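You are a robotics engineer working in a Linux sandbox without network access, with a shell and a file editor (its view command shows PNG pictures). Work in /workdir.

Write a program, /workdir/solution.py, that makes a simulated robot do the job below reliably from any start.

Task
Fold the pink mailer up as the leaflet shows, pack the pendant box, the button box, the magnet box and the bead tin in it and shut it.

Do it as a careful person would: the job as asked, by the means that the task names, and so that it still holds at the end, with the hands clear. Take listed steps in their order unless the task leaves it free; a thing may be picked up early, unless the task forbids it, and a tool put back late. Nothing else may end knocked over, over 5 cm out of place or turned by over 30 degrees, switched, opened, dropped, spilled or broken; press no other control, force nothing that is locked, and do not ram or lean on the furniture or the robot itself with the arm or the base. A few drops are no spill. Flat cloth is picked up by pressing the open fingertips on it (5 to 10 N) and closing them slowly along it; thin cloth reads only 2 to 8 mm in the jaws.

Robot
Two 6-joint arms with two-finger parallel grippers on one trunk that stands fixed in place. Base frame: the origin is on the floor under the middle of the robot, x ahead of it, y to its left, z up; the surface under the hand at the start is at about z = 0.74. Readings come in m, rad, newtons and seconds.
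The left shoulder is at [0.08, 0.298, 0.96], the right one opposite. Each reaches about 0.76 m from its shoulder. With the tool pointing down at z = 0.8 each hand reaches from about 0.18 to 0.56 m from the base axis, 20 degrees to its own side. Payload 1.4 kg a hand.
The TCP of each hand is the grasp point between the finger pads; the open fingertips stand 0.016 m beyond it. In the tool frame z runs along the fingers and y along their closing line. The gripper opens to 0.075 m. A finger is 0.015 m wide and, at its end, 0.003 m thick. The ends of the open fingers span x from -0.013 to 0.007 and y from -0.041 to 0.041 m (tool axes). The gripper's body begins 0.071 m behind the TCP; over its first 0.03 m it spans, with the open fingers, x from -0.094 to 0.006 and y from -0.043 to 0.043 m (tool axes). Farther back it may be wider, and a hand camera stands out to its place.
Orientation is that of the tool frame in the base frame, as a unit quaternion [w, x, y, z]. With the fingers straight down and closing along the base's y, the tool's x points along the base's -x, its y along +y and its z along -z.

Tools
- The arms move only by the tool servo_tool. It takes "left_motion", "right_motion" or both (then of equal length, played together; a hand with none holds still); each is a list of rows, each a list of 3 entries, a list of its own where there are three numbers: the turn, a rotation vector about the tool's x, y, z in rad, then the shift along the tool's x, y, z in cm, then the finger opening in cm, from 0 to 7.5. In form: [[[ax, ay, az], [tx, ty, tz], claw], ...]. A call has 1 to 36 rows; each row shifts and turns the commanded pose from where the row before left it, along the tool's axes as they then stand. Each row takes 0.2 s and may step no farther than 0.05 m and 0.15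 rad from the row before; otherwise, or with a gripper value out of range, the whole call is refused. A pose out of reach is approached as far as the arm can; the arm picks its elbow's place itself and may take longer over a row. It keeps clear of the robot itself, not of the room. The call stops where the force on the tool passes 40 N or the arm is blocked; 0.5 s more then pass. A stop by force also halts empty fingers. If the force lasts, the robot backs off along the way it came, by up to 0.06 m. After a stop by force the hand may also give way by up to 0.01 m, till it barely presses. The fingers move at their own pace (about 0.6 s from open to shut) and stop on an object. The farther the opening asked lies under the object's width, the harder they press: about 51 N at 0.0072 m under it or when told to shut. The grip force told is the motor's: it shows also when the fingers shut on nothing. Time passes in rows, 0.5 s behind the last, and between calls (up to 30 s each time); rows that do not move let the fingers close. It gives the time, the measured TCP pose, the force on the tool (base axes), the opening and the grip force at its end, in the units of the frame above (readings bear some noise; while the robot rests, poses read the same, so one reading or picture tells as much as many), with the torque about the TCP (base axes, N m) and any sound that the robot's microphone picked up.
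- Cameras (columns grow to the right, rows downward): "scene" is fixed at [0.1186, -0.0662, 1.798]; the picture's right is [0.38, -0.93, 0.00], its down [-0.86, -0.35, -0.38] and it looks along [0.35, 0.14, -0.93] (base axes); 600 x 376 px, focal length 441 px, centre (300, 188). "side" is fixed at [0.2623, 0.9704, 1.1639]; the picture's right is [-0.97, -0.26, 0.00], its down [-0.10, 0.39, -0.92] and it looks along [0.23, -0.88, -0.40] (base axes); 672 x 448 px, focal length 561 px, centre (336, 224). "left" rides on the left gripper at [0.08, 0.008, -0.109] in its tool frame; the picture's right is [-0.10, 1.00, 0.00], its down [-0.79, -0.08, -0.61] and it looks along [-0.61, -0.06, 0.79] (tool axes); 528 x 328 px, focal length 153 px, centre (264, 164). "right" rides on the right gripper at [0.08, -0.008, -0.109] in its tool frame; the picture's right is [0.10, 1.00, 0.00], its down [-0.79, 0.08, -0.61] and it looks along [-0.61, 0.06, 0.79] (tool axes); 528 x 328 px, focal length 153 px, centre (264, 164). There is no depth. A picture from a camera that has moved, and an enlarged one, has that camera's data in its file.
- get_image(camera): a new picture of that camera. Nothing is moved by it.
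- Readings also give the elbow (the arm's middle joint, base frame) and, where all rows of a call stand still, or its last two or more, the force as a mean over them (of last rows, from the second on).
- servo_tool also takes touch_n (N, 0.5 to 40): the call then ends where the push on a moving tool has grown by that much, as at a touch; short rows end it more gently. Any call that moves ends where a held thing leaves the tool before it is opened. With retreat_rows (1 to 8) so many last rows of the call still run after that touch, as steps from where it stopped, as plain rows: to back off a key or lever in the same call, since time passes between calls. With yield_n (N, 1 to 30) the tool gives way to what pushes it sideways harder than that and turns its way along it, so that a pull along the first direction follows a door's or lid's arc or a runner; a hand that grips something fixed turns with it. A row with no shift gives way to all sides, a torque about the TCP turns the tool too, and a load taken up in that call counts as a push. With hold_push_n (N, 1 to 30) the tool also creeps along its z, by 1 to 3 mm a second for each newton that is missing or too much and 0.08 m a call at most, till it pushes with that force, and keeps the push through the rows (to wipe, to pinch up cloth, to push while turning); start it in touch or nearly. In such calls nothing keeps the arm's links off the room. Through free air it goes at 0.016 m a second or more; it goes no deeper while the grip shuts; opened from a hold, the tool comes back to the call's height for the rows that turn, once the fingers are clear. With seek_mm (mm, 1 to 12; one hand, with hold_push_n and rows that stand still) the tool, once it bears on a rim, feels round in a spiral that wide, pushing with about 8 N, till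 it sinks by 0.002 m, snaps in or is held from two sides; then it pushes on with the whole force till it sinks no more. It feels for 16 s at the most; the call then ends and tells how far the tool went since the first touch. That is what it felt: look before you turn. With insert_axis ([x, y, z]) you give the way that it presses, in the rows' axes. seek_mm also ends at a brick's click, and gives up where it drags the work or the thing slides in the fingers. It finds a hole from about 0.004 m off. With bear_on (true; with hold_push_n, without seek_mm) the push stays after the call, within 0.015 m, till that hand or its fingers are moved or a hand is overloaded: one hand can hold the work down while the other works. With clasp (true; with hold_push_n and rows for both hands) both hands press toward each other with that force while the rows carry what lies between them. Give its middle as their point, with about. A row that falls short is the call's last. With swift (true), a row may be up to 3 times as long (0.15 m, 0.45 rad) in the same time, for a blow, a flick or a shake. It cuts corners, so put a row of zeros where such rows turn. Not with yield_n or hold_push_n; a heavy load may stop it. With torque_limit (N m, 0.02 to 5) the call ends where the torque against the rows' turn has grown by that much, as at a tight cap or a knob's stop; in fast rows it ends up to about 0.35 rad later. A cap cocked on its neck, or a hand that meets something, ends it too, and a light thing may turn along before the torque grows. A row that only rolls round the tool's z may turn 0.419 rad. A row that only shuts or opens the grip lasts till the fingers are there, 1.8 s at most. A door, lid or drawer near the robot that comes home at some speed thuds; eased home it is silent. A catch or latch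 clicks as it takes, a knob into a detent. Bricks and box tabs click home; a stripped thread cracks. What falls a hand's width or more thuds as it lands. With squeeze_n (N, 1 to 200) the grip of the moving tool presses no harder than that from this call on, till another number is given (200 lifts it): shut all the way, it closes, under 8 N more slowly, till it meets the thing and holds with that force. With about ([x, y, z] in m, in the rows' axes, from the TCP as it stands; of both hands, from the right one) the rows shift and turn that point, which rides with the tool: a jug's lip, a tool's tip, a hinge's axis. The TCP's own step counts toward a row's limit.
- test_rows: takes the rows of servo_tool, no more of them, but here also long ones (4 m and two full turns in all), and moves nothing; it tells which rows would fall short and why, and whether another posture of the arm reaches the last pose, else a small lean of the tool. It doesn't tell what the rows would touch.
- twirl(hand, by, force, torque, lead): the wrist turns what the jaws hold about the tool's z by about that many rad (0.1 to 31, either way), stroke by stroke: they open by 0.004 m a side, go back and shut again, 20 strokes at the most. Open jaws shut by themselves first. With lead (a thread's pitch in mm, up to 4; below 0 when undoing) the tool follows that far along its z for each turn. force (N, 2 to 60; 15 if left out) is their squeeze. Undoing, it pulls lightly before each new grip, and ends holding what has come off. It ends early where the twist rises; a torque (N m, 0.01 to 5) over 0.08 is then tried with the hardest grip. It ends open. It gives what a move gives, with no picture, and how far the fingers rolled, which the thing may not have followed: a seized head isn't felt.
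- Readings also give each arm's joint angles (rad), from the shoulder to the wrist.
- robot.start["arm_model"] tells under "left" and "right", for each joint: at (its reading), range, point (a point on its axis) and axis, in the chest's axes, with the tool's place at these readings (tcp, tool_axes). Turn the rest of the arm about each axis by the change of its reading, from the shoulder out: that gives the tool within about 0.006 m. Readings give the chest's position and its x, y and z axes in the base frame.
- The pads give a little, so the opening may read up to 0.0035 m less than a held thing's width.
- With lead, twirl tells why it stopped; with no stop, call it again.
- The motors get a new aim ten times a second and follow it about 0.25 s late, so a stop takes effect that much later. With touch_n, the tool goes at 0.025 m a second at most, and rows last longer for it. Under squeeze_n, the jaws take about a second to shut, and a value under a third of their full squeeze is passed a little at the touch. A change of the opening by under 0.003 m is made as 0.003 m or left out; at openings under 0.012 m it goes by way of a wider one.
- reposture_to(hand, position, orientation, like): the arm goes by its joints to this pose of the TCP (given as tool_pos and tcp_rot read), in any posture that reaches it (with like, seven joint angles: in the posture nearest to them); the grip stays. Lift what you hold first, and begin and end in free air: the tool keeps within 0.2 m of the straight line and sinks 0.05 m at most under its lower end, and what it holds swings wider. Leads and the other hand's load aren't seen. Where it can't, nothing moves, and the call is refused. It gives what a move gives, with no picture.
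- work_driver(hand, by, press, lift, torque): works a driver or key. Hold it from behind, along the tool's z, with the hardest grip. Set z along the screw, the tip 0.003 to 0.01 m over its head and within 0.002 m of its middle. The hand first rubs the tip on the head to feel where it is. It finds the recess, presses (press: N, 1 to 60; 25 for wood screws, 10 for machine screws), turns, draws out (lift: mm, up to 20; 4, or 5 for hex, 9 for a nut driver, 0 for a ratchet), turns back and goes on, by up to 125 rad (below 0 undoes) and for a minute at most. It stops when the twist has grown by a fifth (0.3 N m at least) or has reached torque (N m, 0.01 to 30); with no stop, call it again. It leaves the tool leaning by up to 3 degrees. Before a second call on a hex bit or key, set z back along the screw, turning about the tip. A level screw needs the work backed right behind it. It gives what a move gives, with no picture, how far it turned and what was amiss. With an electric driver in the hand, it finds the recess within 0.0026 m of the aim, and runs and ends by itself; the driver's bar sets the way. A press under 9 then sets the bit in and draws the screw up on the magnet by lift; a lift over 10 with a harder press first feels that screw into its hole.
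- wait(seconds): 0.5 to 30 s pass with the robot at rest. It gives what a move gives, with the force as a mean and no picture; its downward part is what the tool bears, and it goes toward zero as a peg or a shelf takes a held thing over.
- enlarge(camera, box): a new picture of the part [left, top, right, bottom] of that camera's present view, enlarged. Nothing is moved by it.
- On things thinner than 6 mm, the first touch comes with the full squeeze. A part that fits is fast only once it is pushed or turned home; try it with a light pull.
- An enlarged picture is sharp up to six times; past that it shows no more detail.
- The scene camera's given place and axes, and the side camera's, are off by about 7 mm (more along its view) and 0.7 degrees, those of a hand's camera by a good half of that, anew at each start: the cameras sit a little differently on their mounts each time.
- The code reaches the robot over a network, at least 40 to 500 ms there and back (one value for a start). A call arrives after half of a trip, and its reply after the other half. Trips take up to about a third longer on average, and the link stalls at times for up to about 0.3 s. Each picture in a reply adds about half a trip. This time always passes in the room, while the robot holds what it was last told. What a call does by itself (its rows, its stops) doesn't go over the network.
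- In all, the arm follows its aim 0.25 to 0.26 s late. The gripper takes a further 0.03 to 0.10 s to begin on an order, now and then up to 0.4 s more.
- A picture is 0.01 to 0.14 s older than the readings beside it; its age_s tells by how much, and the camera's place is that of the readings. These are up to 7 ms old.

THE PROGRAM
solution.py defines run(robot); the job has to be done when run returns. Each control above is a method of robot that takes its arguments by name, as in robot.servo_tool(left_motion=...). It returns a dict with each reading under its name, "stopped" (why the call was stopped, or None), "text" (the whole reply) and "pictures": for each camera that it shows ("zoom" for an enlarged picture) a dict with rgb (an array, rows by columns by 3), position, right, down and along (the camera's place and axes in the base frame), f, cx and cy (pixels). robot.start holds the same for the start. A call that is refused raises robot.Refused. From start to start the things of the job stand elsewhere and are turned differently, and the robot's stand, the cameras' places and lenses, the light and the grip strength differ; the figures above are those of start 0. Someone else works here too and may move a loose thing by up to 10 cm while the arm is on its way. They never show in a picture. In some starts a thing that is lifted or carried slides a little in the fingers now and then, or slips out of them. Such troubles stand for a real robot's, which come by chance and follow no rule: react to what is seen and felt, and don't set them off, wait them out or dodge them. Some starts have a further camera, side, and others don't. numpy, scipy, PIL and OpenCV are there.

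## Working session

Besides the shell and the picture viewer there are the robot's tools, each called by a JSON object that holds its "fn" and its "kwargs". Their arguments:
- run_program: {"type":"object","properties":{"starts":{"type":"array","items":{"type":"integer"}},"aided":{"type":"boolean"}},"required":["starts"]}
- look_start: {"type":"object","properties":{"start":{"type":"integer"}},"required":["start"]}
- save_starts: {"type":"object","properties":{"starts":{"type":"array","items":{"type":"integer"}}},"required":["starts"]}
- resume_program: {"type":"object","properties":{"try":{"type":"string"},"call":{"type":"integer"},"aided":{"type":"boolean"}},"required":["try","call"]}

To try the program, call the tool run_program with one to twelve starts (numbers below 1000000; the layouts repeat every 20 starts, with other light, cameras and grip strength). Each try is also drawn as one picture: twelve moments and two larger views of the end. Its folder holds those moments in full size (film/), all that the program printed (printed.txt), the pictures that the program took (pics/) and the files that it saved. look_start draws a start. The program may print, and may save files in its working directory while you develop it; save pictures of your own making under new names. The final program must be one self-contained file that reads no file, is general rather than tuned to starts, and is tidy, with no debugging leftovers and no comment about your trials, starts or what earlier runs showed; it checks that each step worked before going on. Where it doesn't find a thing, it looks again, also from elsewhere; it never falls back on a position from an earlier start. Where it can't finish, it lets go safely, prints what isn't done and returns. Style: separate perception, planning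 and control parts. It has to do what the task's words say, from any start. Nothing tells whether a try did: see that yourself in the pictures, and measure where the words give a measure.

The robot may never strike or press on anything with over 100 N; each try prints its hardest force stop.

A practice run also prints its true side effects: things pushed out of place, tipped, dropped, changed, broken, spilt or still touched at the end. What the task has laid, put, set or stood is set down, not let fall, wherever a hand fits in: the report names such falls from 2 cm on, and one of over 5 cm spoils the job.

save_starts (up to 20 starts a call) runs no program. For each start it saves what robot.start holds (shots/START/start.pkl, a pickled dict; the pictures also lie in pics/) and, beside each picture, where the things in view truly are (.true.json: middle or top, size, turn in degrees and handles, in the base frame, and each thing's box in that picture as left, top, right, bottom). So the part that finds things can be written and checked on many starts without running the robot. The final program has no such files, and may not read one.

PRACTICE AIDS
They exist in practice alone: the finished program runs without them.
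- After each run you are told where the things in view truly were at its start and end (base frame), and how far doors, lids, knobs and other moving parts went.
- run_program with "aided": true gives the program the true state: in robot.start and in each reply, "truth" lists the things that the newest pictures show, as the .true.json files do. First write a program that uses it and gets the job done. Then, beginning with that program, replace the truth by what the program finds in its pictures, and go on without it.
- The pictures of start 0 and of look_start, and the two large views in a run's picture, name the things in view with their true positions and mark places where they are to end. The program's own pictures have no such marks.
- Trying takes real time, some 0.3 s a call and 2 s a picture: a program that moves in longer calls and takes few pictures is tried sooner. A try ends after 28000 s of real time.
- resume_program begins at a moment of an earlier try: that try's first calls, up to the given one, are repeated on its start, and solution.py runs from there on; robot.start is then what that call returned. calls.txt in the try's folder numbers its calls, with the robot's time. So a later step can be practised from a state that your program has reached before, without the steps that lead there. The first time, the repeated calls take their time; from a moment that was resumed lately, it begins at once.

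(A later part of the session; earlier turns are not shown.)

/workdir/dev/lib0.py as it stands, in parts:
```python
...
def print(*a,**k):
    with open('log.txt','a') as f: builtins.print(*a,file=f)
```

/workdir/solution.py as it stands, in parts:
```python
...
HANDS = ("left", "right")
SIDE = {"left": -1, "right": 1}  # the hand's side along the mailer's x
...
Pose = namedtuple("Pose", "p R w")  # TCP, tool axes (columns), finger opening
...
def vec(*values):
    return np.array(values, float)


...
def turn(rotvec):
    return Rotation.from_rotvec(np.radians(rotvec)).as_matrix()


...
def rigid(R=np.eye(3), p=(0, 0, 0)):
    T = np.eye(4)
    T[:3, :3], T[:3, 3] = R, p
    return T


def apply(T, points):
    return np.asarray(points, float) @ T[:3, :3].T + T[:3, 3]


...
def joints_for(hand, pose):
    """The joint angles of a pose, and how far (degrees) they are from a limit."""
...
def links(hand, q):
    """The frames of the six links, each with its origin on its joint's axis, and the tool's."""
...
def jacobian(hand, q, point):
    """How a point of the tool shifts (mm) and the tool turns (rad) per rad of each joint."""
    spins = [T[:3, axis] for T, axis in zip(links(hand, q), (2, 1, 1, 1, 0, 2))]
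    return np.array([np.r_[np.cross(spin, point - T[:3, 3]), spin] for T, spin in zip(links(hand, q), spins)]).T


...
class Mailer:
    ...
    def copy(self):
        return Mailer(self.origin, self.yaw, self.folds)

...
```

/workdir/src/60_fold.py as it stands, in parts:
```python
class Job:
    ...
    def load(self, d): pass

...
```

```bash
cd /workdir; cat dev/devx.py dev/dry.py dev/model.py dev/card.py
```

```text
# ---- development aids
import os, sys, glob, pickle, builtins, time
np.set_printoptions(precision=1,suppress=True,linewidth=220)
def log(*a):
    if os.environ.get('DRY'): builtins.print(*a); return
    with open('log.txt','a') as f: builtins.print(*a,file=f)
def startno():
    m=re.search(r'start(\d+)',os.getcwd()); return int(m.group(1)) if m else int(os.environ.get('START',16))
TN={'front wall':'front','back wall':'back','lid':'lid','tuck flap':'tuck'}
for _h in HANDS: TN.update({_h+' front ear':_h+' front ear',_h+' back ear':_h+' back ear',_h+' lid wing':_h+' wing',_h+' outer wall':_h+' outer',_h+' wall top':_h+' top',_h+' inner wall':_h+' inner'})
def short(n): return {'front':'FW','back':'BW','lid':'LID','tuck':'TK'}.get(n) or ''.join(w[0] for w in n.split()).upper()
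class Spy:
    """wraps the robot: keeps truth, counts calls, records"""
    def __init__(s,robot):
        s.r=robot; s.start=robot.start; s.Refused=robot.Refused; s.n=0; s.things={}; s.fresh={}; s.rec=[]; s.note(robot.start); s.last=robot.start
    def note(s,r):
        if r.get('truth'):
            s.fresh={t['name']:t for t in r['truth']}; s.things.update(s.fresh)
    def folds(s,fresh=True): return {TN[n[12:]]:t['now'] for n,t in (s.fresh if fresh else s.things).items() if 'now' in t and n[12:] in TN}
    def __getattr__(s,name):
        def f(**k):
            r=getattr(s.r,name)(**k); s.n+=1; s.note(r)
            if 'time' in r: s.last=r
            extra=[l for l in r['text'].split('\n') if l and not re.match(r'(time|left_|right_|chest|left joints|right joints|stops so far|picture|camera)',l) and 'changed by as much' not in l]
            if extra and name not in('get_image','enlarge'): log('   [%d]'%s.n,' / '.join(extra)[:260])
            return r
        return f
def say(job,tag,*hands):
    s=job.arms.robot; a=job.arms; o='%d t%.0f %s'%(s.n,a.reading['time'],tag); b=job.box; M=b.frame()[:3,:3]
    for h in hands:
        f=0
        if isinstance(h,tuple): h,f=h
        p=a.pose(h); o+=' |%s %s lag%s F%s'%(h[0],np.round(b.local(fingertip(p,f))).astype(int),np.round(a.lag(h)@M).astype(int),np.round(a.force(h)@M).astype(int))+(' w%.0f'%p.w if p.w>2 else '')
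    m=s.fresh.get('pink mailer')
    if m:
        d=np.round(b.local(np.array(m['centre'])*1000))[:2].astype(int); dy=wrap(m['yaw']-b.yaw)
        if np.abs(d).max()>1 or abs(dy)>.6 or m['tilt']: o+=' |box %s %+.0f t%s'%(d,dy,m['tilt'])
    seen=s.__dict__.setdefault('said',{}); ch={n:v for n,v in s.folds().items() if abs(v-seen.get(n,0))>1.5}; seen.update(ch)
    log(o,'|',' '.join('%s=%.0f'%(short(n),v) for n,v in ch.items()))
def snap(job,X=(0,0,50),size=450,cam='side'):
    s=job.arms.robot
    if os.environ.get('DRY'): return s.snap(job)
    if 'cams' not in s.__dict__: s.cams=dict(s.start['pictures'])
    if cam not in s.cams or cam in HANDS: 
        try: s.cams[cam]=s.get_image(camera=cam)['pictures'][cam]
        except s.Refused: return snap(job,X,size,'scene')
        if cam in HANDS: return
    p=s.cams[cam]; d=job.box.world(X)/1000-p['position']; z=d@p['along']; H,W=p['rgb'].shape[:2]
    u=np.array([p['cx']+p['f']*(d@p['right'])/z,p['cy']+p['f']*(d@p['down'])/z]); hh=min(H/2,size/2000*p['f']/z); hw=hh*W/H
    u=np.clip(u,[hw,hh],[W-hw,H-hh]); s.enlarge(camera=cam,box=[int(u[0]-hw),int(u[1]-hh),int(u[0]+hw),int(u[1]+hh)])
def checkpoint(job,tag):
    s=job.arms.robot
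    if os.environ.get('DRY'): log('== ',tag); return
    st=dict(tag=tag,n=s.n,time=job.arms.reading['time'],aim={h:tuple(v) for h,v in job.arms.aim.items()},box=(job.box.origin,job.box.yaw,job.box.folds),things=s.things,said=s.__dict__.get('said',{}),
            cams={k:v for k,v in s.__dict__.get('cams',s.start['pictures']).items() if k in('side','scene')},extra=job.save())
    pickle.dump(st,open('ck_%03d_%s.pkl'%(s.n,tag),'wb')); log('== checkpoint',tag,'call',s.n,'t%.0f'%st['time'])
def restore(job):
    s=job.arms.robot; t=s.start['time']
    if t<1: return None
    best=None
    for f in sorted(glob.glob('/workdir/runs/*_start%d/ck_*.pkl'%startno()),reverse=True):
        st=pickle.load(open(f,'rb'))
        if best is None or abs(st['time']-t)<abs(best['time']-t)-1e-6: best=st
    st=best; assert abs(st['time']-t)<3,(st['time'],t)
    job.arms.aim={h:Pose(*v) for h,v in st['aim'].items()}; job.box=Mailer(*st['box']); s.things={**st['things'],**s.things}; s.said=st['said']; s.cams=st['cams']; s.n=st['n']; job.load(st['extra'])
    log('resumed at',st['tag'],st['n']); return st['tag']
class TruthEyes:
    def __init__(s,arms): s.arms=arms; s.spy=arms.robot
    def first(s):
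        m=s.spy.things['pink mailer']; return Mailer((m['centre'][0]*1000,m['centre'][1]*1000,740),m['yaw'])
    def update(s,box,names=()):
        if os.environ.get('DRY'): return
        s.spy.get_image(camera='scene')
        m=s.spy.fresh.get('pink mailer')
        if m: box.origin[:2]=np.array(m['centre'][:2])*1000; box.yaw=m['yaw']
        f=s.spy.folds(); box.folds.update(f)
        log('   look',box.origin[:2],box.yaw,' '.join('%s=%.0f'%(short(n),v) for n,v in f.items() if abs(v)>1.5),'unseen:',[short(n) for n in names if n not in f] or '')
def overlay(view,box,scale=1):
    img=np.ascontiguousarray(np.clip(view.rgb,0,255).astype(np.uint8)[...,::-1]); img[view.hidden>0]=img[view.hidden>0]*.6+np.array([60,0,0])
    img=cv2.resize(img,None,fx=scale,fy=scale,interpolation=cv2.INTER_CUBIC)
    i,px,n,d=pink_borders(view,box)
    if len(i):
        o,w=find_steps(view,px,n,np.clip(2.5*view.f/d,2,80))
        for p,oo,ww,dd in zip(px,o,w,d): cv2.circle(img,tuple(((p*scale-.5)*16).astype(int)),20,(0,255,0) if ww>.4 and abs(oo)*dd/view.f<1.5 else (255,0,0),-1,cv2.LINE_AA,4)
    return img
def loadpic(f):
    import json; from PIL import Image
    d=json.load(open(f[:-4]+'.json')); d['rgb']=np.array(Image.open(f).convert('RGB')); return d
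def sheet(ims,cols,out='/workdir/pics/m.png'):
    H=max(i.shape[0] for i in ims); W=max(i.shape[1] for i in ims); ims=[np.pad(i,((0,H-i.shape[0]),(0,W-i.shape[1]),(0,0))) for i in ims]; ims+=[ims[0]*0]*(-len(ims)%cols)
    cv2.imwrite(out,np.vstack([np.hstack(ims[i:i+cols]) for i in range(0,len(ims),cols)]))
"""dry.py x y yaw [from] : runs solution.py on an ideal robot and reports reach / clearance problems"""
import os,sys; os.environ['DRY']='1'
sys.path[:0]=['/workdir','/workdir/dev']
import numpy as np, cv2, builtins
import card as C, model as M, solution as S
from scipy.spatial.transform import Rotation as Rot
KEY={'front':'FW','back':'BW','lid':'L','tuck':'TF'}
for h in S.HANDS:
    k=h[0].upper(); KEY.update({h+' front ear':k+'FE',h+' back ear':k+'BE',h+' wing':k+'LW',h+' outer':k+'OW',h+' top':k+'WT',h+' inner':k+'IW'})
def F_of(box):
    T0=box.frame().copy(); T0[:3,3]/=1000
    return C.frames({KEY[n]:v for n,v in box.folds.items()},T0)
def report(P,box,skip=()):
    out={}; B={}; F=F_of(box)
    for h,p in P.items():
        q,m=S.joints_for(h,p); B[h]=M.bodies(h,np.radians(q),p.w/1000)
        out[h[0]+' ik']=(m-6,'%.0f J%d'%(m,np.argmin(np.minimum(q-S.JOINT_LOW,S.JOINT_HIGH-q))+1))
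        lo=C.lowest([b for b in B[h] if b[0] not in('f+','f-')]); out[h[0]+' low']=((lo[0]-.74)*1000-25,'%.0f %s'%((lo[0]-.74)*1000,lo[1]))
        pts=np.vstack([M.ap(T,s.P) for k,s,T in B[h] if k not in('upper',)]); d=np.maximum(pts[:,0]-.13,np.maximum(.80-pts[:,2],pts[:,2]-.87)).min()*1000
        out[h[0]+' stand']=(d-12,'%.0f'%d)
        for n,v in C.clear(B[h],F).items():
            if n in skip or (v[1] in('f+','f-') and np.abs(F[n][2,2])>.99): continue
            out['%s %s'%(h[0],n)]=(v[0]*1000-5,'%.0f %s'%(v[0]*1000,v[1]))
    d=M.dist(B['left'],B['right']); out['gap']=(d[0]*1000-15,'%.0f %s %s'%(d[0]*1000,d[1],d[2]))
    return out
class Fake:
    class Refused(Exception): pass
    def __init__(s,x,y,yaw):
        s.P={'left':S.Pose(S.vec(290,269,951),S.TOOL_DOWN,75.),'right':S.Pose(S.vec(303,-385,950),S.TOOL_DOWN,75.)}; s.t=0; s.job=None; s.shots=[]; s.on=True
        s.start=s.reply(); s.start['truth']=[dict(name='pink mailer',centre=[x,y,.741],yaw=yaw,tilt=0)]; s.start['pictures']={}
    def reply(s,stopped=None):
        r=dict(time=s.t,text='',stopped=stopped)
        for h,p in s.P.items():
            x,y,z,w=Rot.from_matrix(p.R).as_quat(); low=min(S.fingertip(p,f)[2] for f in(1,-1))
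            r.update({h+'_tool_pos':(p.p+S.UP*max(0,740-low))/1000,h+'_tcp_rot':[w,x,y,z],h+'_grip_width':p.w/1000,h+'_contact_force':[0,0,0]})
        return r
    def wait(s,seconds): s.t+=seconds; return s.reply()
    def real(s): return {h:p._replace(p=p.p+S.UP*max(0,740-min(S.fingertip(p,f)[2] for f in(1,-1)))) for h,p in s.P.items()}
    def servo_tool(s,left_motion=None,right_motion=None,touch_n=None,**k):
        mo={h:m for h,m in(('left',left_motion),('right',right_motion)) if m}; n=len(next(iter(mo.values()))); worst={}; stopped=None; s.t+=.8
        for i in range(n):
            s.t+=.2
            for h,m in mo.items():
                p=s.P[h]; p=S.Pose(p.p+p.R@np.array(m[i][1])*10,p.R@S.turn(np.degrees(m[i][0])),m[i][2]*10)
                low=min(S.fingertip(p,f)[2] for f in(1,-1))
                if touch_n and low<741.5: p=p._replace(p=p.p+S.UP*(741.5-low)); stopped='row %d'%(i+1)
                s.P[h]=p
            if s.on and (i%2==1 or i==n-1 or stopped):
                for key,v in report(s.real(),s.job.box,s.job.__dict__.get('moving',())).items():
                    if v[0]<0 and v[0]<worst.get(key,(0,))[0]: worst[key]=(v[0],v[1]+'@%d/%d'%(i+1,n))
            if stopped: break
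        seen=s.__dict__.setdefault('seen',{}); worst={k:v for k,v in worst.items() if v[0]<seen.get(k,3)-3}; seen.update({k:v[0] for k,v in worst.items()})
        if worst:
            f=sys._getframe()
            while f and (f.f_code.co_name in('servo_tool','f','call','play','move','go','shift','touch_down')): f=f.f_back
            builtins.print('  !%s:%d'%(f.f_code.co_name,f.f_lineno),'; '.join('%s %s'%(k,v[1]) for k,v in worst.items()))
        return s.reply(stopped)
    def snap(s,job):
        if s.on: s.shots.append(({h:(p.p/1000,p.R,p.w/1000) for h,p in s.real().items()},F_of(job.box)))
if __name__=='__main__':
    x,y,yaw=map(float,sys.argv[1:4]); r=Fake(x,y,yaw); only=sys.argv[4].split(',') if len(sys.argv)>4 else None
    S.say=lambda *a:None; S.snap=lambda job,*a,**k:r.snap(job)
    def ck(job,tag):
        r.on=only is None or tag in only; r.seen={}
        if r.on: builtins.print('==',tag,'t%.0f'%r.t)
    S.checkpoint=ck
    init=S.Job.__init__
    def new(self,*a): init(self,*a); r.job=self
    S.Job.__init__=new
    S.run(r); builtins.print('time',round(r.t))
    if len(sys.argv)>5:
        im=[C.views(P,F,sys.argv[5],W=330,H=270) for P,F in r.shots]; k=max(1,4//len(sys.argv[5]))
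        im+=[im[0]*0]*(-len(im)%k); cv2.imwrite('/workdir/pics/m.png',np.vstack([np.hstack(im[i:i+k]) for i in range(0,len(im),k)]))
import sys; sys.path.insert(0,'/workdir/dev')
from lib0 import *
from scipy.spatial import ConvexHull
import cv2
def T(R=np.eye(3),p=(0,0,0)):
    M=np.eye(4); M[:3,:3]=R; M[:3,3]=p; return M
def ap(M,P): return np.asarray(P)@M[:3,:3].T+M[:3,3]
def box(x0,x1,y0,y1,z0,z1): return np.array([[x,y,z] for x in(x0,x1) for y in(y0,y1) for z in(z0,z1)])/1000
def cyl(a,b,r,n=12):
    a=np.array(a,float);b=np.array(b,float); d=unit(b-a); u=unit(np.cross(d,[.3,.5,.81])); v=np.cross(d,u)
    c=[r*(np.cos(t)*u+np.sin(t)*v) for t in np.arange(n)*2*np.pi/n]
    return np.array([p+k for p in(a,b) for k in c])/1000
def fk(hand,q):
    Y=T(rz(q[0]),(0.06,0.3*SIDE[hand],0.96)); U=Y@T(ry(q[1]),(0.02,0,0)); F=U@T(ry(q[2]),(0,0,.264))
    J4=F@T(ry(q[3]-np.pi),(-.06,0,.245)); J5=J4@T(rx(q[4]),(0,0,-.074)); Rt=rz(q[5])@R0
    return dict(upper=U,fore=F,j4=J4,j5=J5,tool=J5@T(Rt,Rt@[0.044,0,0.1663]))
def finger(s,w):
    """convex pieces of one finger (mm), inner face at y=s*w/2"""
    P=[[(7,0,16),(-3,0,16),(7,3,16),(-3,3,16),(7,0,-9),(-23,0,-9),(7,7,-9),(-23,5,-9)],
       [(7,0,-9),(-23,0,-9),(7,7,-9),(-23,5,-9),(7,0,-46),(-62,0,-46),(7,22,-46),(-62,14,-46)],
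       [(7,0,-46),(-62,0,-46),(7,22,-46),(-62,14,-46),(7,0,-71),(7,30,-71),(-92,0,-58),(-92,18,-58),(-92,0,-71),(-92,18,-71)]]
    return [(np.array(p,float)*[1,s,1]+[0,s*w*500,0])/1000 for p in P]
def parts(hand,w):
    s=SIDE[hand]
    out=[('upper',cyl((0,0,0),(0,0,264),32)),('upper',cyl((0,-48,264),(0,48,264),33)),
     ('fore',cyl((0,0,0),(-60,0,55),33)),('fore',cyl((-60,0,45),(-60,0,245),26)),('fore',cyl((-60,-35,245),(-60,35,245),30)),
     ('j4',cyl((0,-33,0),(0,33,0),29)),('j4',box(0,50,-25,25,-50,-25)),('j4',cyl((38,0,-74),(92,0,-74),29)),('j5',cyl((0,0,28),(0,0,-36),30)),
     ('tool',cyl((-44,0,-135),(-44,0,-88),29)),('tool',box(-90,6,-45,45,-88,-71)),('tool',box(-90,-72,-15,15,-110,-88)),
     ('tool',cyl((-20,0,-128),(85,8*s,-125),6,6)),('tool',cyl((82,8*s,-112),(94,8*s,-128),14,6))]
    for k in(1,-1): out+=[('tool',p) for p in finger(k,w)]
    return out
def arm(hand,q,w):
    f=fk(hand,q); return [ap(f[l],p) for l,p in parts(hand,w)]
def draw(img,pic,polys,col=(0,255,0)):
    for p in polys:
        if ((p-pic['position'])@pic['along']).min()<.01: continue
        u=cv2.convexHull((proj(pic,p)*16).astype(np.int32)); cv2.polylines(img,[u],True,col,1,cv2.LINE_AA,4)
    return img

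from scipy import ndimage
class Solid:
    """signed distance grid and surface points of a set of convex pieces"""
    def __init__(s,polys,h=.002,pad=.05,step=.006):
        A=np.vstack(polys); s.lo=A.min(0)-pad; s.h=h; n=np.ceil((A.max(0)+pad-s.lo)/h).astype(int)+1
        G=np.stack(np.meshgrid(*[s.lo[i]+h*np.arange(n[i]) for i in range(3)],indexing='ij'),-1).astype(np.float32)
        d=np.full(n,1.,np.float32); pts=[]
        for p in polys:
            H=ConvexHull(p); E=np.unique(H.equations.round(6),axis=0).astype(np.float32); dd=np.full(n,-1.,np.float32)
            for e in E: dd=np.maximum(dd,G@e[:3]+e[3])
            d=np.minimum(d,dd)
            for t in p[H.simplices]:
                k=int(np.ceil(max(np.linalg.norm(t[i]-t[i-1]) for i in range(3))/step*1.5))
                pts+=[(t[0]*i+t[1]*j+t[2]*(k-i-j))/k for i in range(k+1) for j in range(k+1-i)]
        e=ndimage.distance_transform_edt(d>h/2)*h; s.d=np.where(d>3*h,np.maximum(d,e),d).astype(np.float32); s.pad=pad
        pts=np.vstack([A,np.array(pts)]); pts=pts[s.sd(pts)>-.0015]
        _,i=np.unique(np.round(pts/step).astype(int),axis=0,return_index=True); s.P=np.vstack([A,pts[i]]); s.c=(A.min(0)+A.max(0))/2; s.r=np.linalg.norm(A-s.c,axis=1).max()
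    def sd(s,P): return np.minimum(ndimage.map_coordinates(s.d,((P-s.lo)/s.h).T,order=1,cval=s.pad),s.pad)
def _solids():
    f='/tmp/solids.pkl'
    if os.path.exists(f) and os.path.getmtime(f)>os.path.getmtime('/workdir/dev/model.py'): return pickle.load(open(f,'rb'))
    P=parts('left',0)[:-6]; S={k:Solid([p for l,p in P if l==k],h=.003 if k in('upper','fore') else .002) for k in('upper','fore','j4','j5','tool')}
    S['toolR']=Solid([p for l,p in parts('right',0)[:-6] if l=='tool'])
    S['f+']=Solid(finger(1,0),h=.0015,step=.003); S['f-']=Solid(finger(-1,0),h=.0015,step=.003)
    pickle.dump(S,open(f,'wb')); return S
_S=None
def bodies(hand,q,w):
    global _S
    if _S is None: _S=_solids()
    f=fk(hand,q); o=[(k,_S[k+'R' if k=='tool' and hand=='right' else k],f[k]) for k in('upper','fore','j4','j5','tool')]
    return o+[('f+',_S['f+'],f['tool']@T(p=(0,w/2,0))),('f-',_S['f-'],f['tool']@T(p=(0,-w/2,0)))]
def dist(A,B):
    best=(.05,None,None)
    for na,a,Ta in A:
        for nb,b,Tb in B:
            if np.linalg.norm(ap(Ta,a.c)-ap(Tb,b.c))-a.r-b.r>best[0]: continue
            d=b.sd(ap(np.linalg.inv(Tb)@Ta,a.P)).min() if len(a.P)<len(b.P) else a.sd(ap(np.linalg.inv(Ta)@Tb,b.P)).min()
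            if d<best[0]: best=(float(d),na,nb)
    return best
def gap(L,R):
    return dist(bodies('left',ik('left',L[0],L[1])[0],L[2]),bodies('right',ik('right',R[0],R[1])[0],R[2]))
from model import *
def mir(P,sx=1,sy=1): return [(sx*x,sy*y) for x,y in P]
def sym(P): return P+mir(P,-1)[::-1]
def symy(P): return P+mir(P,1,-1)[::-1]
EAR=[(81,55),(123,55),(127,59),(127,110.5),(103,125),(81,127)]
WING=[(73,223.5),(140,198.5),(140,174.5),(127,160),(116.5,150),(98,138.5),(82,133),(73,131.5)]
# name: parent, hinge point, outward direction, outline
PAN={'B':(None,None,None,sym([(83.2,-51.5),(83.2,51.5)])),
 'FW':('B',(0,-51.5),(0,-1),sym([(80.5,-51.5),(80.5,-128.8)])),
 'BW':('B',(0,51.5),(0,1),sym([(80.5,51.5),(80.5,128.8)])),
 'L':('BW',(0,128.8),(0,1),sym([(72.7,128.8),(72.7,228)])),
 'TF':('L',(0,228),(0,1),sym([(67.5,228),(67.5,281),(66,289),(61.6,295),(55,299.5),(47.5,301)]))}
for n,s in(('L',-1),('R',1)):
    PAN[n+'FE']=('FW',(s*79.8,0),(s,0),mir(EAR,s,-1)); PAN[n+'BE']=('BW',(s*79.8,0),(s,0),mir(EAR,s))
    PAN[n+'LW']=('L',(s*72,0),(s,0),mir(WING,s))
    PAN[n+'OW']=('B',(s*83.2,0),(s,0),mir(symy([(83.2,53),(160.3,53)]),s))
    PAN[n+'WT']=(n+'OW',(s*160.3,0),(s,0),mir(symy([(160.3,53),(167.1,49)]),s))
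    PAN[n+'IW']=(n+'WT',(s*167.1,0),(s,0),mir(symy([(167.1,48.7),(241.5,46),(241.5,9),(245,9)]),s))
def frames(ang,T0=np.eye(4)):
    F={}
    for n,(par,p,d,_) in PAN.items():
        if par is None: F[n]=T0; continue
        R=rv(np.array([d[1],-d[0],0])*rad(ang.get(n,0))); c=np.array([p[0],p[1],1.5])/1000
        F[n]=F[par]@T(R,c-R@c)
    return F
def _grid(P,step=4):
    P=np.array(P,float); o=[a+(b-a)*t for a,b in zip(P,np.roll(P,-1,0)) for t in np.linspace(0,1,int(np.linalg.norm(b-a)/2)+2)]
    o+=[(x,y) for x in np.arange(P[:,0].min(),P[:,0].max(),step) for y in np.arange(P[:,1].min(),P[:,1].max(),step) if cv2.pointPolygonTest(P.astype(np.float32),(float(x),float(y)),False)>0]
    return np.c_[np.array(o),np.full(len(o),1.5)]/1000
GRID={n:_grid(v[3]) for n,v in PAN.items()}
def clear(B,F,only=None):
    """distance from the arm's bodies to each panel's surface"""
    o={}
    for n in (only or F):
        P=ap(F[n],GRID[n]); best=(.05,None)
        for k,s,Tb in B:
            Q=ap(np.linalg.inv(Tb),P); Q=Q[np.linalg.norm(Q-s.c,axis=1)<s.r+.05]
            if len(Q): best=min(best,(float(s.sd(Q).min())-.0015,k),key=lambda t:t[0])
        o[n]=best
    return o
def lowest(B): return min((float(ap(Tb,s.P)[:,2].min()),k) for k,s,Tb in B)
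def cam(pos,at,f=700,W=600,H=450,up=(0,0,1)):
    a=unit(np.array(at)-pos); r=unit(np.cross(a,up)); return dict(position=np.array(pos,float),along=a,right=r,down=np.cross(a,r),f=f,cx=W/2,cy=H/2,size=(H,W))
def render(c,arms,F,extra=()):
    H,W=c['size']; img=np.full((H,W,3),235,np.uint8); Z=np.full((H,W),1e9)
    tris=[]
    for polys,col in arms+list(extra):
        for p in polys: tris+=[(t,col) for t in p[ConvexHull(p).simplices]]
    for n,Tn in F.items():
        P=np.array(PAN[n][3],float); p=ap(Tn,np.r_[np.c_[P,np.zeros(len(P))],np.c_[P,np.full(len(P),3)]]/1000)
        tris+=[(t,(170,150,255) if n[-1]!='E' else (120,170,255)) for t in p[ConvexHull(p).simplices]]
    for t,col in tris:
        d=(t-c['position'])@c['along']
        if d.min()<.02: continue
        u=proj(c,t); x0,y0=np.maximum(np.floor(u.min(0)).astype(int),0); x1,y1=np.minimum(np.ceil(u.max(0)).astype(int)+1,(W,H))
        A=np.r_[u.T,np.ones((1,3))]
        if x1<=x0 or y1<=y0 or abs(np.linalg.det(A))<1e-6: continue
        X,Y=np.meshgrid(np.arange(x0,x1),np.arange(y0,y1)); b=np.stack([X,Y,np.ones_like(X)],-1)@np.linalg.inv(A).T
        z=1/np.maximum(b@(1/d),1e-9); m=(b.min(-1)>=-1e-6)&(z<Z[y0:y1,x0:x1])
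        nn=unit(np.cross(t[1]-t[0],t[2]-t[0])); Z[y0:y1,x0:x1][m]=z[m]
        img[y0:y1,x0:x1][m]=np.array(col)*(.45+.55*abs(nn@unit([.3,.5,.8])))
    e=(np.abs(np.diff(Z,axis=0,prepend=Z[:1]))>.006)|(np.abs(np.diff(Z,axis=1,prepend=Z[:,:1]))>.006); img[e]=30
    return img
def views(poses,F,which='fs',W=420,H=340):
    arms=[(arm(h,ik(h,p,R)[0],w),(230,170,120) if h=='left' else (130,220,130)) for h,(p,R,w) in poses.items()]
    c=F['B'][:3,3]+[0,0,.09]; V={'f':(-.9,0,.25),'s':(0,.9,.15),'r':(0,-.9,.15),'t':(-.02,0,1),'b':(.9,0,.3),'d':(-.6,.5,.5)}
    return np.hstack([render(cam(c+V[k],c,f=W*1.9,W=W,H=H),arms,F) for k in which])
def place(x,y,yaw=-90): return T(rz(rad(yaw)),(x,y,.74))
def pose(T0,X,z,x,w=0,f=0):
    """tool pose with the tip (of finger f=+-1, or the middle) at X (mm, mailer frame)"""
    R=frame(T0[:3,:3]@np.array(z,float),T0[:3,:3]@np.array(x,float))
    return ap(T0,np.array(X)/1000)-R@[.002,f*w/2,.016],R,w
def check(tag,F,**P):
    o=tag; B={}
    for h,(p,R,w) in P.items():
        q,m=ik(h,p,R); B[h]=bodies(h,q,w); c=clear(B[h],F); lo=lowest([b for b in B[h] if b[0] not in('f+','f-')])
        o+=' | %s ik %.2f(J%d) low %.0f %s'%(h[0],m,np.argmin(np.minimum(q-LO,HI-q))+1,(lo[0]-.74)*1000,' '.join('%s:%s=%.0f'%(n,v[1],v[0]*1000) for n,v in c.items() if v[0]<.008))
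    if len(B)==2: d=dist(B['left'],B['right']); o+=' | gap %.0f %s %s'%(d[0]*1000,d[1],d[2])
    print(o)
```

View /workdir/start0/pics/000_scene.png

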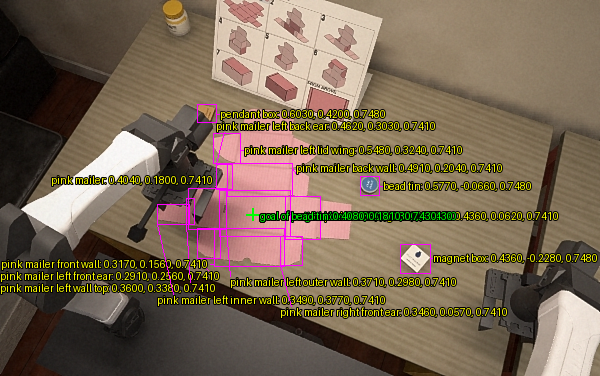

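```bash
cd /workdir; cat /tmp/h.py; cat dev/x1.py; ls runs/025_start16 runs/025_start36 | head -30; python3 -c "
import pickle
s=pickle.load(open('shots/16/start.pkl','rb'))
print(s.keys()); import pprint; print(s['arm_model']['left'])"
```

```text
import sys; sys.path.insert(0,'/workdir')
from solution import *
np.set_printoptions(precision=1,suppress=True,linewidth=200)
out=[];ims=[]
for run in sys.argv[1:]:
  rec=pickle.load(open(f'/workdir/runs/{run}/rec.pkl','rb'))
  for d in rec:
    if 'pic' not in d: continue
    h=d['h']; p=Pose(*d['pose']); box=Mailer((384,4,740),-93.6); best=None; t=time.time()
    for g in ((0,0,0),(3,0,0),(-3,0,0),(0,3,0),(0,-3,0),(0,0,3),(0,0,-3)):
        v=View(d['pic']); v.hide([apply(rigid(p.R,p.p),s) for s in gripper_solids(h,p.w)[:8]],4)
        f=Fit(box,[v],{(0,k):(8 if k<3 else 5) for k in range(6)},[p.p]); f.values[3:]=g; f.refine()
        if best is None or f.score()>best.score(): best=f
        if best.score()>.8: break
    f=best; out.append((run,h,d['tag'],p,d['F'],f.values.copy(),f.score(),vec(*f.deviation.values())))
    print(h[0],d['tag'][0],'q',joints_for(h,p)[0].round(),'F',d['F'].round(),'shift',f.values[:3],'rot',f.values[3:],'tool',p.R.T@f.values[3:],'%.2f'%f.score())
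    ims.append(overlay(f.views[0],f.box))
pickle.dump([(a,b,c,tuple(d),*e) for a,b,c,d,*e in out],open('/tmp/hid.pkl','wb')); sheet(ims[0:12:2],3)
def run(robot):
    job=Job(Spy(robot)); a=job.arms; b=job.box; rec=[]; pics=[]
    def note(tag,h,pic=False):
        r=a.reading; d=dict(tag=tag,h=h,aim=tuple(a.aim[h]),pose=tuple(a.pose(h)),F=a.force(h),M=vec(*r[h+'_moment']),q=vec(*r[h+'_joint angles']),m=a.robot.things['pink mailer'])
        if pic: d['pic']=a.call('get_image',camera=h)['pictures'][h]
        rec.append(d)
    a.move({h:[job.rest_pose(h,380)] for h in HANDS}); snap(job,(0,80,0),600,'scene')
    rng=np.random.default_rng(0)
    for h in HANDS:
        s=SIDE[h]
        for x,y,z,lean,fw,cam in [(120,0,60,16,0,(s,0,0)),(120,0,60,16,0,(0,-1,0)),(200,-20,50,12,10,(0,-1,0)),(100,40,50,45,10,(0,-1,0)),(60,-20,70,0,26,(0,-1,0)),(20,-60,60,0,20,(s,0,0)),(20,150,80,30,20,(0,-1,0)),(60,0,120,10,0,(-s*.3,-1,0)),(120,0,60,16,0,(s,0,0))]:
            a.go(h,b.tool((s*x,y,z),(-s*tan(lean),tan(fw),-1),cam)); note('free',h,True)
        for pose in (job.pin_pose(h,s*20,0),job.pin_pose(h,s*60,0,5,14,(0,-1,0))):
            a.go(h,shifted(pose,30*UP),shifted(pose,4*UP)); note('free',h,True)
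            for d in ((0,0,-6),(0,0,-12),(0,14,-12),(0,-14,-12),(10,0,-12),(-10,0,-12)):
                a.go(h,shifted(pose,b.direction(d)),speed=60); a.wait(.5); note('press',h,d in((0,0,-12),(0,14,-12)))
            for t in ((5,0,0),(0,5,0),(0,0,8)):
                a.go(h,shifted(pose,-12*UP)._replace(R=pose.R@turn(t))); a.wait(.5); note('press',h)
            a.go(h,shifted(pose,30*UP))
        a.go(h,job.rest_pose(h,380))
    pickle.dump(rec,open('rec.pkl','wb'))
runs/025_start16:
calls.txt
film
film.png
pics
printed.txt
rec.pkl
solution.py

runs/025_start36:
calls.txt
film
film.png
pics
printed.txt
rec.pkl
solution.py
dict_keys(['stopped', 'text', 'time', 'left_tool_pos', 'left_tcp_rot', 'left_contact_force', 'left_moment', 'left_grip_width', 'left_grip_force', 'left_joint angles', 'left_elbow', 'right_tool_pos', 'right_tcp_rot', 'right_contact_force', 'right_moment', 'right_grip_width', 'right_grip_force', 'right_joint angles', 'right_elbow', 'chest position', 'chest axes', 'pictures', 'arm_model'])
{'at': [-0.56898, 0.10228, 0.0, 1.83172, 1.21021, 1.5776, -0.56793], 'range': [[-2.58309, 3.01942], [-1.53589, 2.05949], [0.0, 0.0], [0.03491, 3.05433], [-1.53589, 1.53589], [0.03491, 3.10669], [-2.05949, 2.05949]], 'point': [[0.06, 0.3, -0.0409], [0.0769, 0.3108, 0.0], [0.0769, 0.3108, 0.0], [0.0996, 0.3253, 0.2626], [0.3104, 0.4602, 0.2317], [0.3436, 0.4814, 0.1576], [0.3101, 0.4602, 0.1224]], 'axis': [[0.0, 0.0, -1.0], [-0.5388, 0.8424, 0.0], [0.0, 0.0, 0.0], [-0.5388, 0.8424, 0.0], [-0.5388, 0.8424, 0.0], [0.8424, 0.5388, -0.0025], [0.0057, -0.0044, 1.0]], 'slides': [False, False, False, False, False, False, False], 'tcp': [0.2653, 0.4608, -0.0083], 'tool_axes': [[-1.0, -0.001, 0.0057], [-0.001, 1.0, 0.0044], [-0.0057, 0.0044, -1.0]]}
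```

View /workdir/pics/m.png

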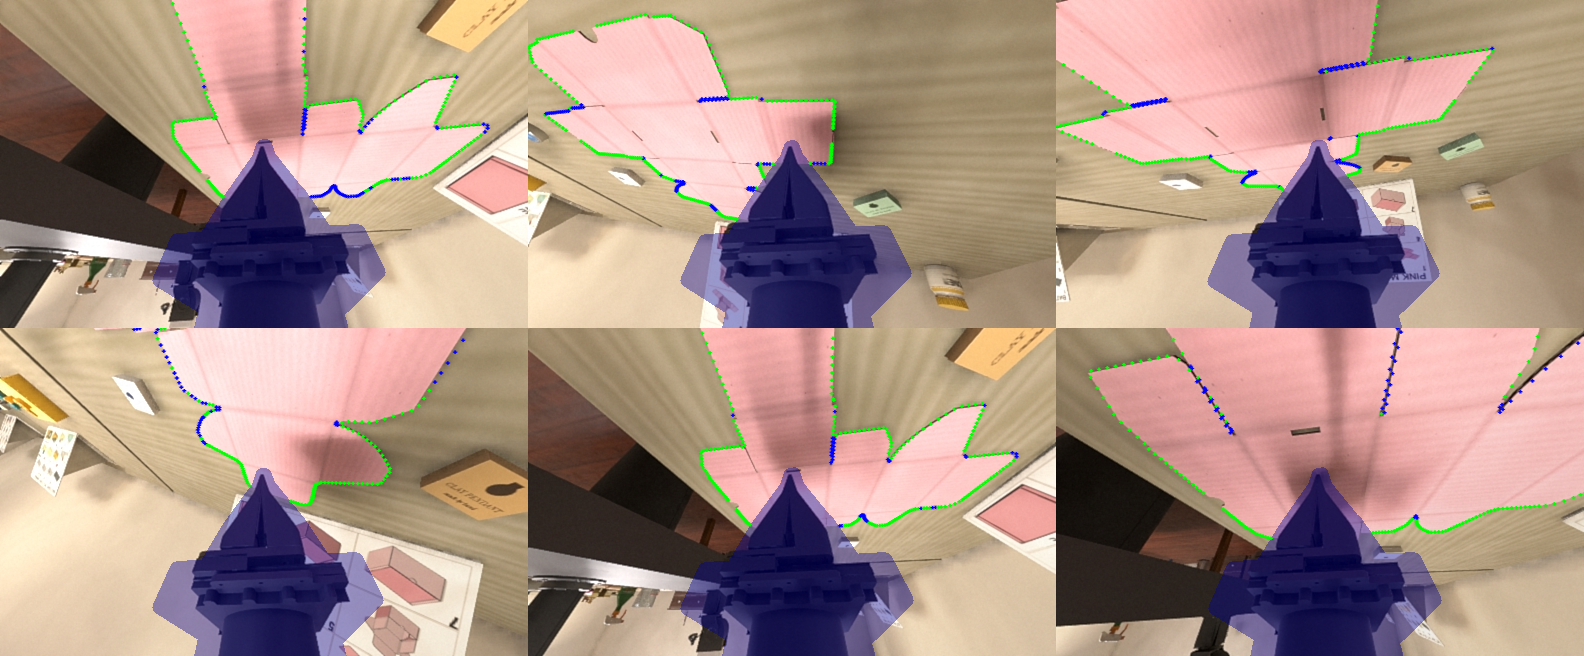

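```bash
cd /workdir; timeout 550 python3 /tmp/h.py 025_start16 025_start36 > /tmp/h.out; cat > /tmp/h2.py <<'E'
import sys; sys.path.insert(0,'/workdir')
from solution import *
np.set_printoptions(precision=1,suppress=True,linewidth=200)
D=pickle.load(open('/tmp/hid.pkl','rb'))
for run in ('025_start16','025_start36'):
  for h in HANDS:
    d=[x for x in D if x[0]==run and x[1]==h and x[2]=='free' and x[6]>.35]
    def model(v,x):
        p=Pose(*x[3]); q=joints_for(h,p)[0]; A=links(h,q)[-1]; B=links(h,q+v[:6])[-1]
        cam=vec(80,-8*SIDE[h],-109); R=turn(v[9:12]); M=rigid(R,cam-R@cam+v[6:9])
        E=B@M@np.linalg.inv(A); return np.r_[apply(E,p.p)-p.p,np.degrees(Rotation.from_matrix(E[:3,:3]).as_rotvec())]
    def res(v): return np.r_[np.concatenate([(model(v,x)-x[5])/vec(.7,.7,.7,.25,.25,.25) for x in d]),v/vec(*[3]*6,4,4,4,.5,.5,.5)]
    r=optimize.least_squares(res,np.zeros(12),loss='soft_l1')
    print(run,h,'dq',r.x[:6],'mount',r.x[6:9],r.x[9:],'sd',np.sqrt(np.diag(np.linalg.inv(r.jac.T@r.jac))))
    for x in [x for x in D if x[0]==run and x[1]==h]: print('   ',x[2][0],joints_for(h,Pose(*x[3]))[0].round().astype(int),x[5]-model(r.x,x),'%.2f'%x[6])
E
python3 /tmp/h2.py
```

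```text
025_start16 left dq [ 0.6  1.1 -2.4  3.2 -0.1 -2.9] mount [1.9 1.7 0.4] [-0.  0.  0.] sd [0.1 0.2 0.2 0.3 0.1 0.5 0.7 1.2 1.  0.1 0.1 0.5]
    f [-27  29 105  39 -15 -66] [ 0.5 -1.   0.7  0.1  0.  -0.2] 0.57
    f [-19  37  96  43 -16  15] [ 1.7 -2.7  0.1  0.1  0.7 -0. ] 0.44
    f [-10  24 118  27 -11   8] [-1.3 -3.8  1.7  0.1 -0.1  0. ] 0.59
    f [-10  42 102  21 -43  15] [-0.8  0.3  0.1 -0.1  0.   0.2] 0.55
    f [-41  22 116  21  15  34] [ 0.1  2.5 -2.6 -0.2  0.2 -0.2] 0.59
    f [-57  30 109  29  16 -38] [ 0.7  5.6 -2.8  0.  -0.1 -0.1] 0.51
    f [-22  53  67  33 -21  28] [ 0.3 -4.  -0.2  1.1  0.   0.6] 0.59
    f [-27  36  82  58  -9  40] [ 2.1 -0.3 -2.5  0.1 -0.1  0.1] 0.63
    f [-27  29 105  39 -15 -66] [ 0.2 -1.2  0.6  0.1  0.  -0.2] 0.68
    f [-40  43  95  32 -13 -53] [ 0.6  3.1  0.8 -0.2  0.2  0.1] 0.65
    p [-40  44  95  32 -13 -53] [ 2.3  3.   3.8 -0.3 -0.1  0.2] 0.66
    p [-39  47  90  36 -14 -53] [ 0.7  1.   3.8 -0.5  0.2  0.1] 0.67
    f [-34  38 105  22   3  30] [-0.6  0.6  0.6 -0.1  0.1 -0.2] 0.59
    p [-34  39 105  22   2  30] [ 1.   1.   3.1 -0.3 -0.1 -0. ] 0.54
    p [-33  41 101  26   1  29] [ 0.  -0.7  3.5 -0.4  0.1 -0.2] 0.50
025_start16 right dq [ 0.7  0.2 -0.3 -0.  -1.7  1.3] mount [-2.4 -1.6 -0.6] [-0.1  0.7  0. ] sd [0.1 0.2 0.2 0.3 0.2 0.5 0.6 1.1 0.9 0.1 0.1 0.5]
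    f [ 30  27 110  34  13  55] [-0.1  2.5  1.6 -0.3 -0.1 -0.1] 0.70
    f [ 20  32 104  37  15 -25] [-0.5  1.7  0.6  0.  -0.1 -0. ] 0.66
    f [ 12  18 127  22   9 -18] [-1.6  2.3  1.8  0.  -0.2 -0.2] 0.69
    f [ 11  36 115   7  40 -26] [-1.2 -0.1  0.3 -0.  -0.3 -0.3] 0.67
    f [ 44  23 113  25 -19 -44] [ 0.5  0.4 -1.3 -0.1  0.3  0.2] 0.61
    f [ 59  34 102  35 -18  28] [ 1.5  0.1 -1.4 -0.4  0.2  0. ] 0.65
    f [ 22  48  76  26  17 -35] [ 0.8 -1.8 -1.3 -0.2 -0.1 -0. ] 0.79
    f [ 29  33  87  54   8 -49] [-0.4 -0.8 -0.9  0.1 -0.2 -0.2] 0.65
    f [ 30  26 110  35  13  55] [-0.3  2.9  1.7 -0.3 -0.1 -0.1] 0.72
    f [41 44 94 31 11 44] [ 1.3 -0.4  0.3 -0.1  0.1 -0.1] 0.67
    p [41 45 94 30 11 44] [ 2.1  0.3  3.   0.1 -0.2 -0.2] 0.66
    p [40 47 90 34 13 44] [ 0.3  1.6  3.   0.3  0.1 -0.1] 0.65
    f [ 36  37 106  22  -5 -39] [-0.1  0.2 -0.1  0.1  0.1  0.3] 0.66
    p [ 36  39 106  22  -5 -39] [ 0.6  0.3  2.3  0.2 -0.2  0.2] 0.67
    p [ 34  40 103  25  -3 -38] [-0.4  1.6  2.8  0.4  0.1  0.3] 0.65
025_start36 left dq [ 0.6  0.8 -2.1  3.3 -0.1 -2.9] mount [1.7 1.2 4.4] [-0.3  0.5  0. ] sd [0.1 0.2 0.2 0.3 0.1 0.5 0.6 1.2 1.1 0.1 0.1 0.5]
    f [-27  29 105  39 -15 -66] [ 0.2 -0.8  1.1  0.1  0.   0.3] 0.77
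    f [-19  36  97  43 -15  15] [-0.1 -2.7  0.3  0.2 -0.1 -0.1] 0.70
    f [-10  24 118  27 -11   8] [-1.7 -3.7  0.8 -0.  -0.1  0.2] 0.73
    f [-10  42 102  21 -43  15] [-0.9  0.5  0.2  0.1  0.1  0.1] 0.75
    f [-41  22 116  20  16  34] [ 0.2  1.6 -2.4 -0.1  0.2 -0.3] 0.65
    f [-57  30 110  29  16 -38] [ 0.8  3.7 -2.  -0.1 -0.  -0.1] 0.65
    f [-22  53  67  32 -21  28] [ 1.7 -1.8 -1.4  0.5  0.4 -0. ] 0.78
    f [-27  35  83  57  -9  40] [ 3.1 -0.1 -2.2  0.  -0.1 -0. ] 0.72
    f [-27  29 105  39 -14 -66] [ 0.1 -1.6  0.8  0.1  0.   0.1] 0.77
    f [-40  44  94  33 -13 -53] [ 1.7  1.6  1.2 -0.1  0.3 -0.1] 0.74
    p [-40  44  94  32 -13 -53] [ 2.3  0.7  3.9 -0.3  0.  -0.2] 0.74
    p [-39  47  90  36 -14 -53] [ 1.2 -0.4  3.7 -0.4  0.3 -0.1] 0.78
    f [-34  38 105  22   3  30] [-0.2  0.   0.7 -0.1  0.  -0.3] 0.73
    p [-34  39 105  21   2  30] [ 1.5  0.2  3.6 -0.3 -0.2 -0.2] 0.72
    p [-33  41 101  26   1  29] [-0.  -1.   3.5 -0.4 -0.  -0.3] 0.72
025_start36 right dq [ 0.4  0.3 -0.9  0.6 -1.7  1.1] mount [-5.5  1.8  8. ] [ 0.1  0.1 -0.1] sd [0.1 0.2 0.2 0.3 0.2 0.5 0.8 1.2 1.1 0.1 0.1 0.5]
    f [ 30  26 110  35  13  55] [-0.5  5.2  1.7 -0.2 -0.1 -0.2] 0.71
    f [ 20  32 104  37  15 -25] [ 0.6  0.7 -0.7  0.1 -0.2 -0. ] 0.69
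    f [ 12  19 126  23   9 -19] [ 0.2  1.8  1.9 -0.1 -0.1 -0.3] 0.68
    f [ 10  36 115   7  40 -26] [-2.2  1.4  1.  -0.3 -0.2 -0.3] 0.74
    f [ 44  24 113  25 -19 -44] [-0.2  0.1 -0.8 -0.   0.3  0.2] 0.66
    f [ 59  34 102  35 -18  28] [ 0.4 -2.2 -1.5  0.2  0.1  0.1] 0.61
    f [ 22  48  77  25  17 -35] [ 0.2 -1.  -1.6 -0.5  0.1 -0.2] 0.82
    f [ 29  33  87  54   8 -49] [-0.2 -0.3 -2.   0.1 -0.2 -0.1] 0.66
    f [ 30  27 110  35  13  55] [ 0.3  5.2  1.9 -0.3 -0.   0. ] 0.71
    f [41 44 94 30 11 44] [ 2.  -1.2  1.7 -0.2  0.2  0.4] 0.70
    p [41 45 95 30 11 44] [ 2.5 -0.1  4.2  0.  -0.1  0.4] 0.70
    p [40 46 91 33 13 44] [1.3 1.1 4.2 0.2 0.2 0.5] 0.71
    f [ 36  37 106  22  -5 -39] [-0.3 -0.2  0.2  0.1  0.1  0.2] 0.68
    p [ 36  38 106  22  -5 -39] [ 0.9 -0.1  2.5  0.4 -0.1  0.2] 0.67
    p [ 34  40 103  25  -3 -38] [-0.2  1.   2.9  0.4  0.   0.2] 0.67
```

```bash
cd /workdir; cat > /tmp/h2.py <<'E'
import sys; sys.path.insert(0,'/workdir')
from solution import *
np.set_printoptions(precision=1,suppress=True,linewidth=200)
D=pickle.load(open('/tmp/hid.pkl','rb'))
def grav(h,q):
    F=links(h,q); t=np.zeros(6)
    for k,c,m in((1,(0,0,150),1.3),(2,(-50,0,120),1.0),(3,(20,0,-50),.45),(4,(0,0,0),.4),(6,(-30,0,-90),.7)):
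        J=jacobian(h,q,apply(F[k],c))[:3]; t[:min(k,5)+1]+=(J.T@vec(0,0,-9.8*m))[:min(k,5)+1]/1000
    return t
for opts in ('','b','g','s','l','bs','ls','gs','bls'):
 o=opts.ljust(4)
 for h in HANDS:
    d=[x for x in D if x[1]==h and x[6]>.35 and x[2]=='free']
    Q=[joints_for(h,Pose(*x[3]))[0] for x in d]; G=[grav(h,q) for q in Q]
    def model(v,i):
        x=d[i]; p=Pose(*x[3]); q=Q[i]; A=links(h,q)[-1]
        dq=v[:6]+v[24:30]*(q-Q[0])/50+v[30:36]*G[i]/vec(1,8,4,1,1,.3); F=links(h,q+dq); B=F[-1].copy()
        B[:3,3]+=v[18:21]+v[36]*F[0][:3,0]+v[37]*F[1][:3,2]+v[38]*F[2][:3,2]+v[39]*F[3][:3,2]+v[40]*F[0][:3,1]+v[41]*F[3][:3,0]
        m=v[6:12] if x[0][-2:]=='16' else v[12:18]
        cam=vec(80,-8*SIDE[h],-109); R=turn(m[3:]); M=rigid(R,cam-R@cam+m[:3])
        E=B@M@np.linalg.inv(A); return np.r_[apply(E,p.p)-p.p,np.degrees(Rotation.from_matrix(E[:3,:3]).as_rotvec())]
    sd=np.r_[[3]*6,[4,4,4,.5,.5,.5]*2,[10*('b' in opts)]*3,0,0,0,[2*('g' in opts)]*6,[2*('s' in opts)]*6,[8*('l' in opts)]*6]; on=sd>0
    def full(u): v=np.zeros(42); v[on]=u; return v
    def res(u): return np.r_[np.concatenate([(model(full(u),i)-x[5])/vec(.7,.7,.7,.25,.25,.25) for i,x in enumerate(d)]),u/sd[on]]
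    r=optimize.least_squares(res,np.zeros(on.sum()),loss='soft_l1',max_nfev=15); v=full(r.x)
    e=np.array([x[5]-model(v,i) for i,x in enumerate(d)])
    print(o,h[0],'rms',np.round(np.sqrt((e**2).mean(0))*[1,1,1,10,10,10],1),'dq',v[:6],v[18:][on[18:]])
E
python3 /tmp/h2.py
```

```text
     l rms [1.2 2.5 1.5 2.7 2.1 2.1] dq [ 0.6  0.9 -2.3  3.3 -0.1 -3. ] []
     r rms [1.  2.  1.3 2.3 1.9 2. ] dq [ 0.7  0.2 -0.5  0.2 -1.7  1.1] []
b    l rms [0.8 1.1 1.2 2.7 2.1 2.1] dq [ 0.2 -0.5  1.3  1.2 -0.1 -2.6] [11.1 -3.7 -1. ]
b    r rms [0.8 1.9 1.1 2.  1.3 1.8] dq [ 0.1  0.5  0.5 -0.9 -1.7  1.7] [-0.6  5.7  4.2]
g    l rms [0.8 1.5 1.3 2.7 2.5 4. ] dq [ 0.6  1.3 -2.1  2.8 -0.1 -3.1] [-1.2 -0.1  0.  -0.5 -0.3  0.1]
g    r rms [1.1 1.6 1.1 2.6 1.4 2.9] dq [ 0.8  0.2 -0.4  0.1 -1.8  1.1] [-0.6  0.2 -0.2 -0.2 -0.5 -0. ]
s    l rms [1.  2.3 1.6 2.7 2.3 1.8] dq [ 0.7  0.3 -1.2  3.1 -0.1 -3. ] [-0.   0.5 -0.9  0.8  0.2 -0.8]
s    r rms [1.2 1.9 1.2 2.2 1.8 1.9] dq [ 0.7 -0.8 -0.2  0.3 -1.7  1.2] [ 0.   0.7 -0.2  0.2  0.7 -0.3]
l    l rms [0.7 2.2 1.2 2.7 2.  2.1] dq [ 0.5 -0.   0.5  1.5 -0.1 -2.9] [12.8 -0.1 -0.5  7.   0.7 -3.6]
l    r rms [1.2 1.6 1.1 1.9 1.3 1.9] dq [-0.   0.9 -0.5 -0.4 -1.7  1.8] [ 1.3  0.6 -3.4  3.   5.6  0. ]
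bs   l rms [0.7 1.1 1.1 2.4 2.1 1.9] dq [ 0.2 -1.4  1.1  1.2 -0.1 -2.6] [11.7 -4.4 -1.8 -0.   0.3  0.5  0.2  0.7 -0.3]
bs   r rms [0.7 1.8 1.  1.5 1.1 1.7] dq [ 0.  -0.8  0.5 -0.9 -1.6  1.8] [ 0.7  6.6  2.5 -0.   0.5  0.4  0.1  1.  -0.5]
ls   l rms [0.6 2.2 1.2 2.5 2.1 1.8] dq [ 0.5  0.1  0.3  1.4 -0.1 -2.9] [ 0.  -0.1  0.1  0.4  0.7 -0.7 12.4  0.6 -0.8  6.9  1.  -3.9]
ls   r rms [1.2 1.5 1.1 1.6 1.  1.7] dq [-0.1  0.4  0.2 -0.4 -1.6  1.9] [-0.   0.3 -0.6  0.3  0.9 -0.5  2.5 -0.3 -4.6  2.8  5.7 -0. ]
gs   l rms [0.8 1.3 1.  3.  2.7 2.8] dq [ 0.5 -2.5 -1.4  2.5  0.  -3. ] [-1.5 -3.   0.3 -0.2 -0.6 -0.1 -0.   3.5 -0.4 -0.  -0.2 -4.6]
gs   r rms [0.8 1.7 1.  2.4 1.9 2.5] dq [ 0.8 -2.2  0.4  0.1 -2.   1. ] [-0.8 -1.9 -0.1 -0.3 -1.2 -0.1 -0.   2.4 -0.6 -0.4 -1.4 -2.6]
bls  l rms [0.7 1.  1.  2.7 2.1 1.9] dq [ 0.2  0.4  0.6  1.  -0.1 -2.6] [13.4 -4.3  0.6 -0.  -0.3  0.   0.3  0.7 -0.6  2.4 -1.4 -3.3 -0.5 -0.6 -5. ]
bls  r rms [0.7 1.5 1.1 1.5 0.9 1.7] dq [-0.1  0.3  0.3 -0.9 -1.6  1.9] [ 2.8  7.   4.8 -0.   0.3 -0.3  0.3  1.  -0.5 -2.1 -1.8 -3.7 -2.8  1.9 -0.6]
```

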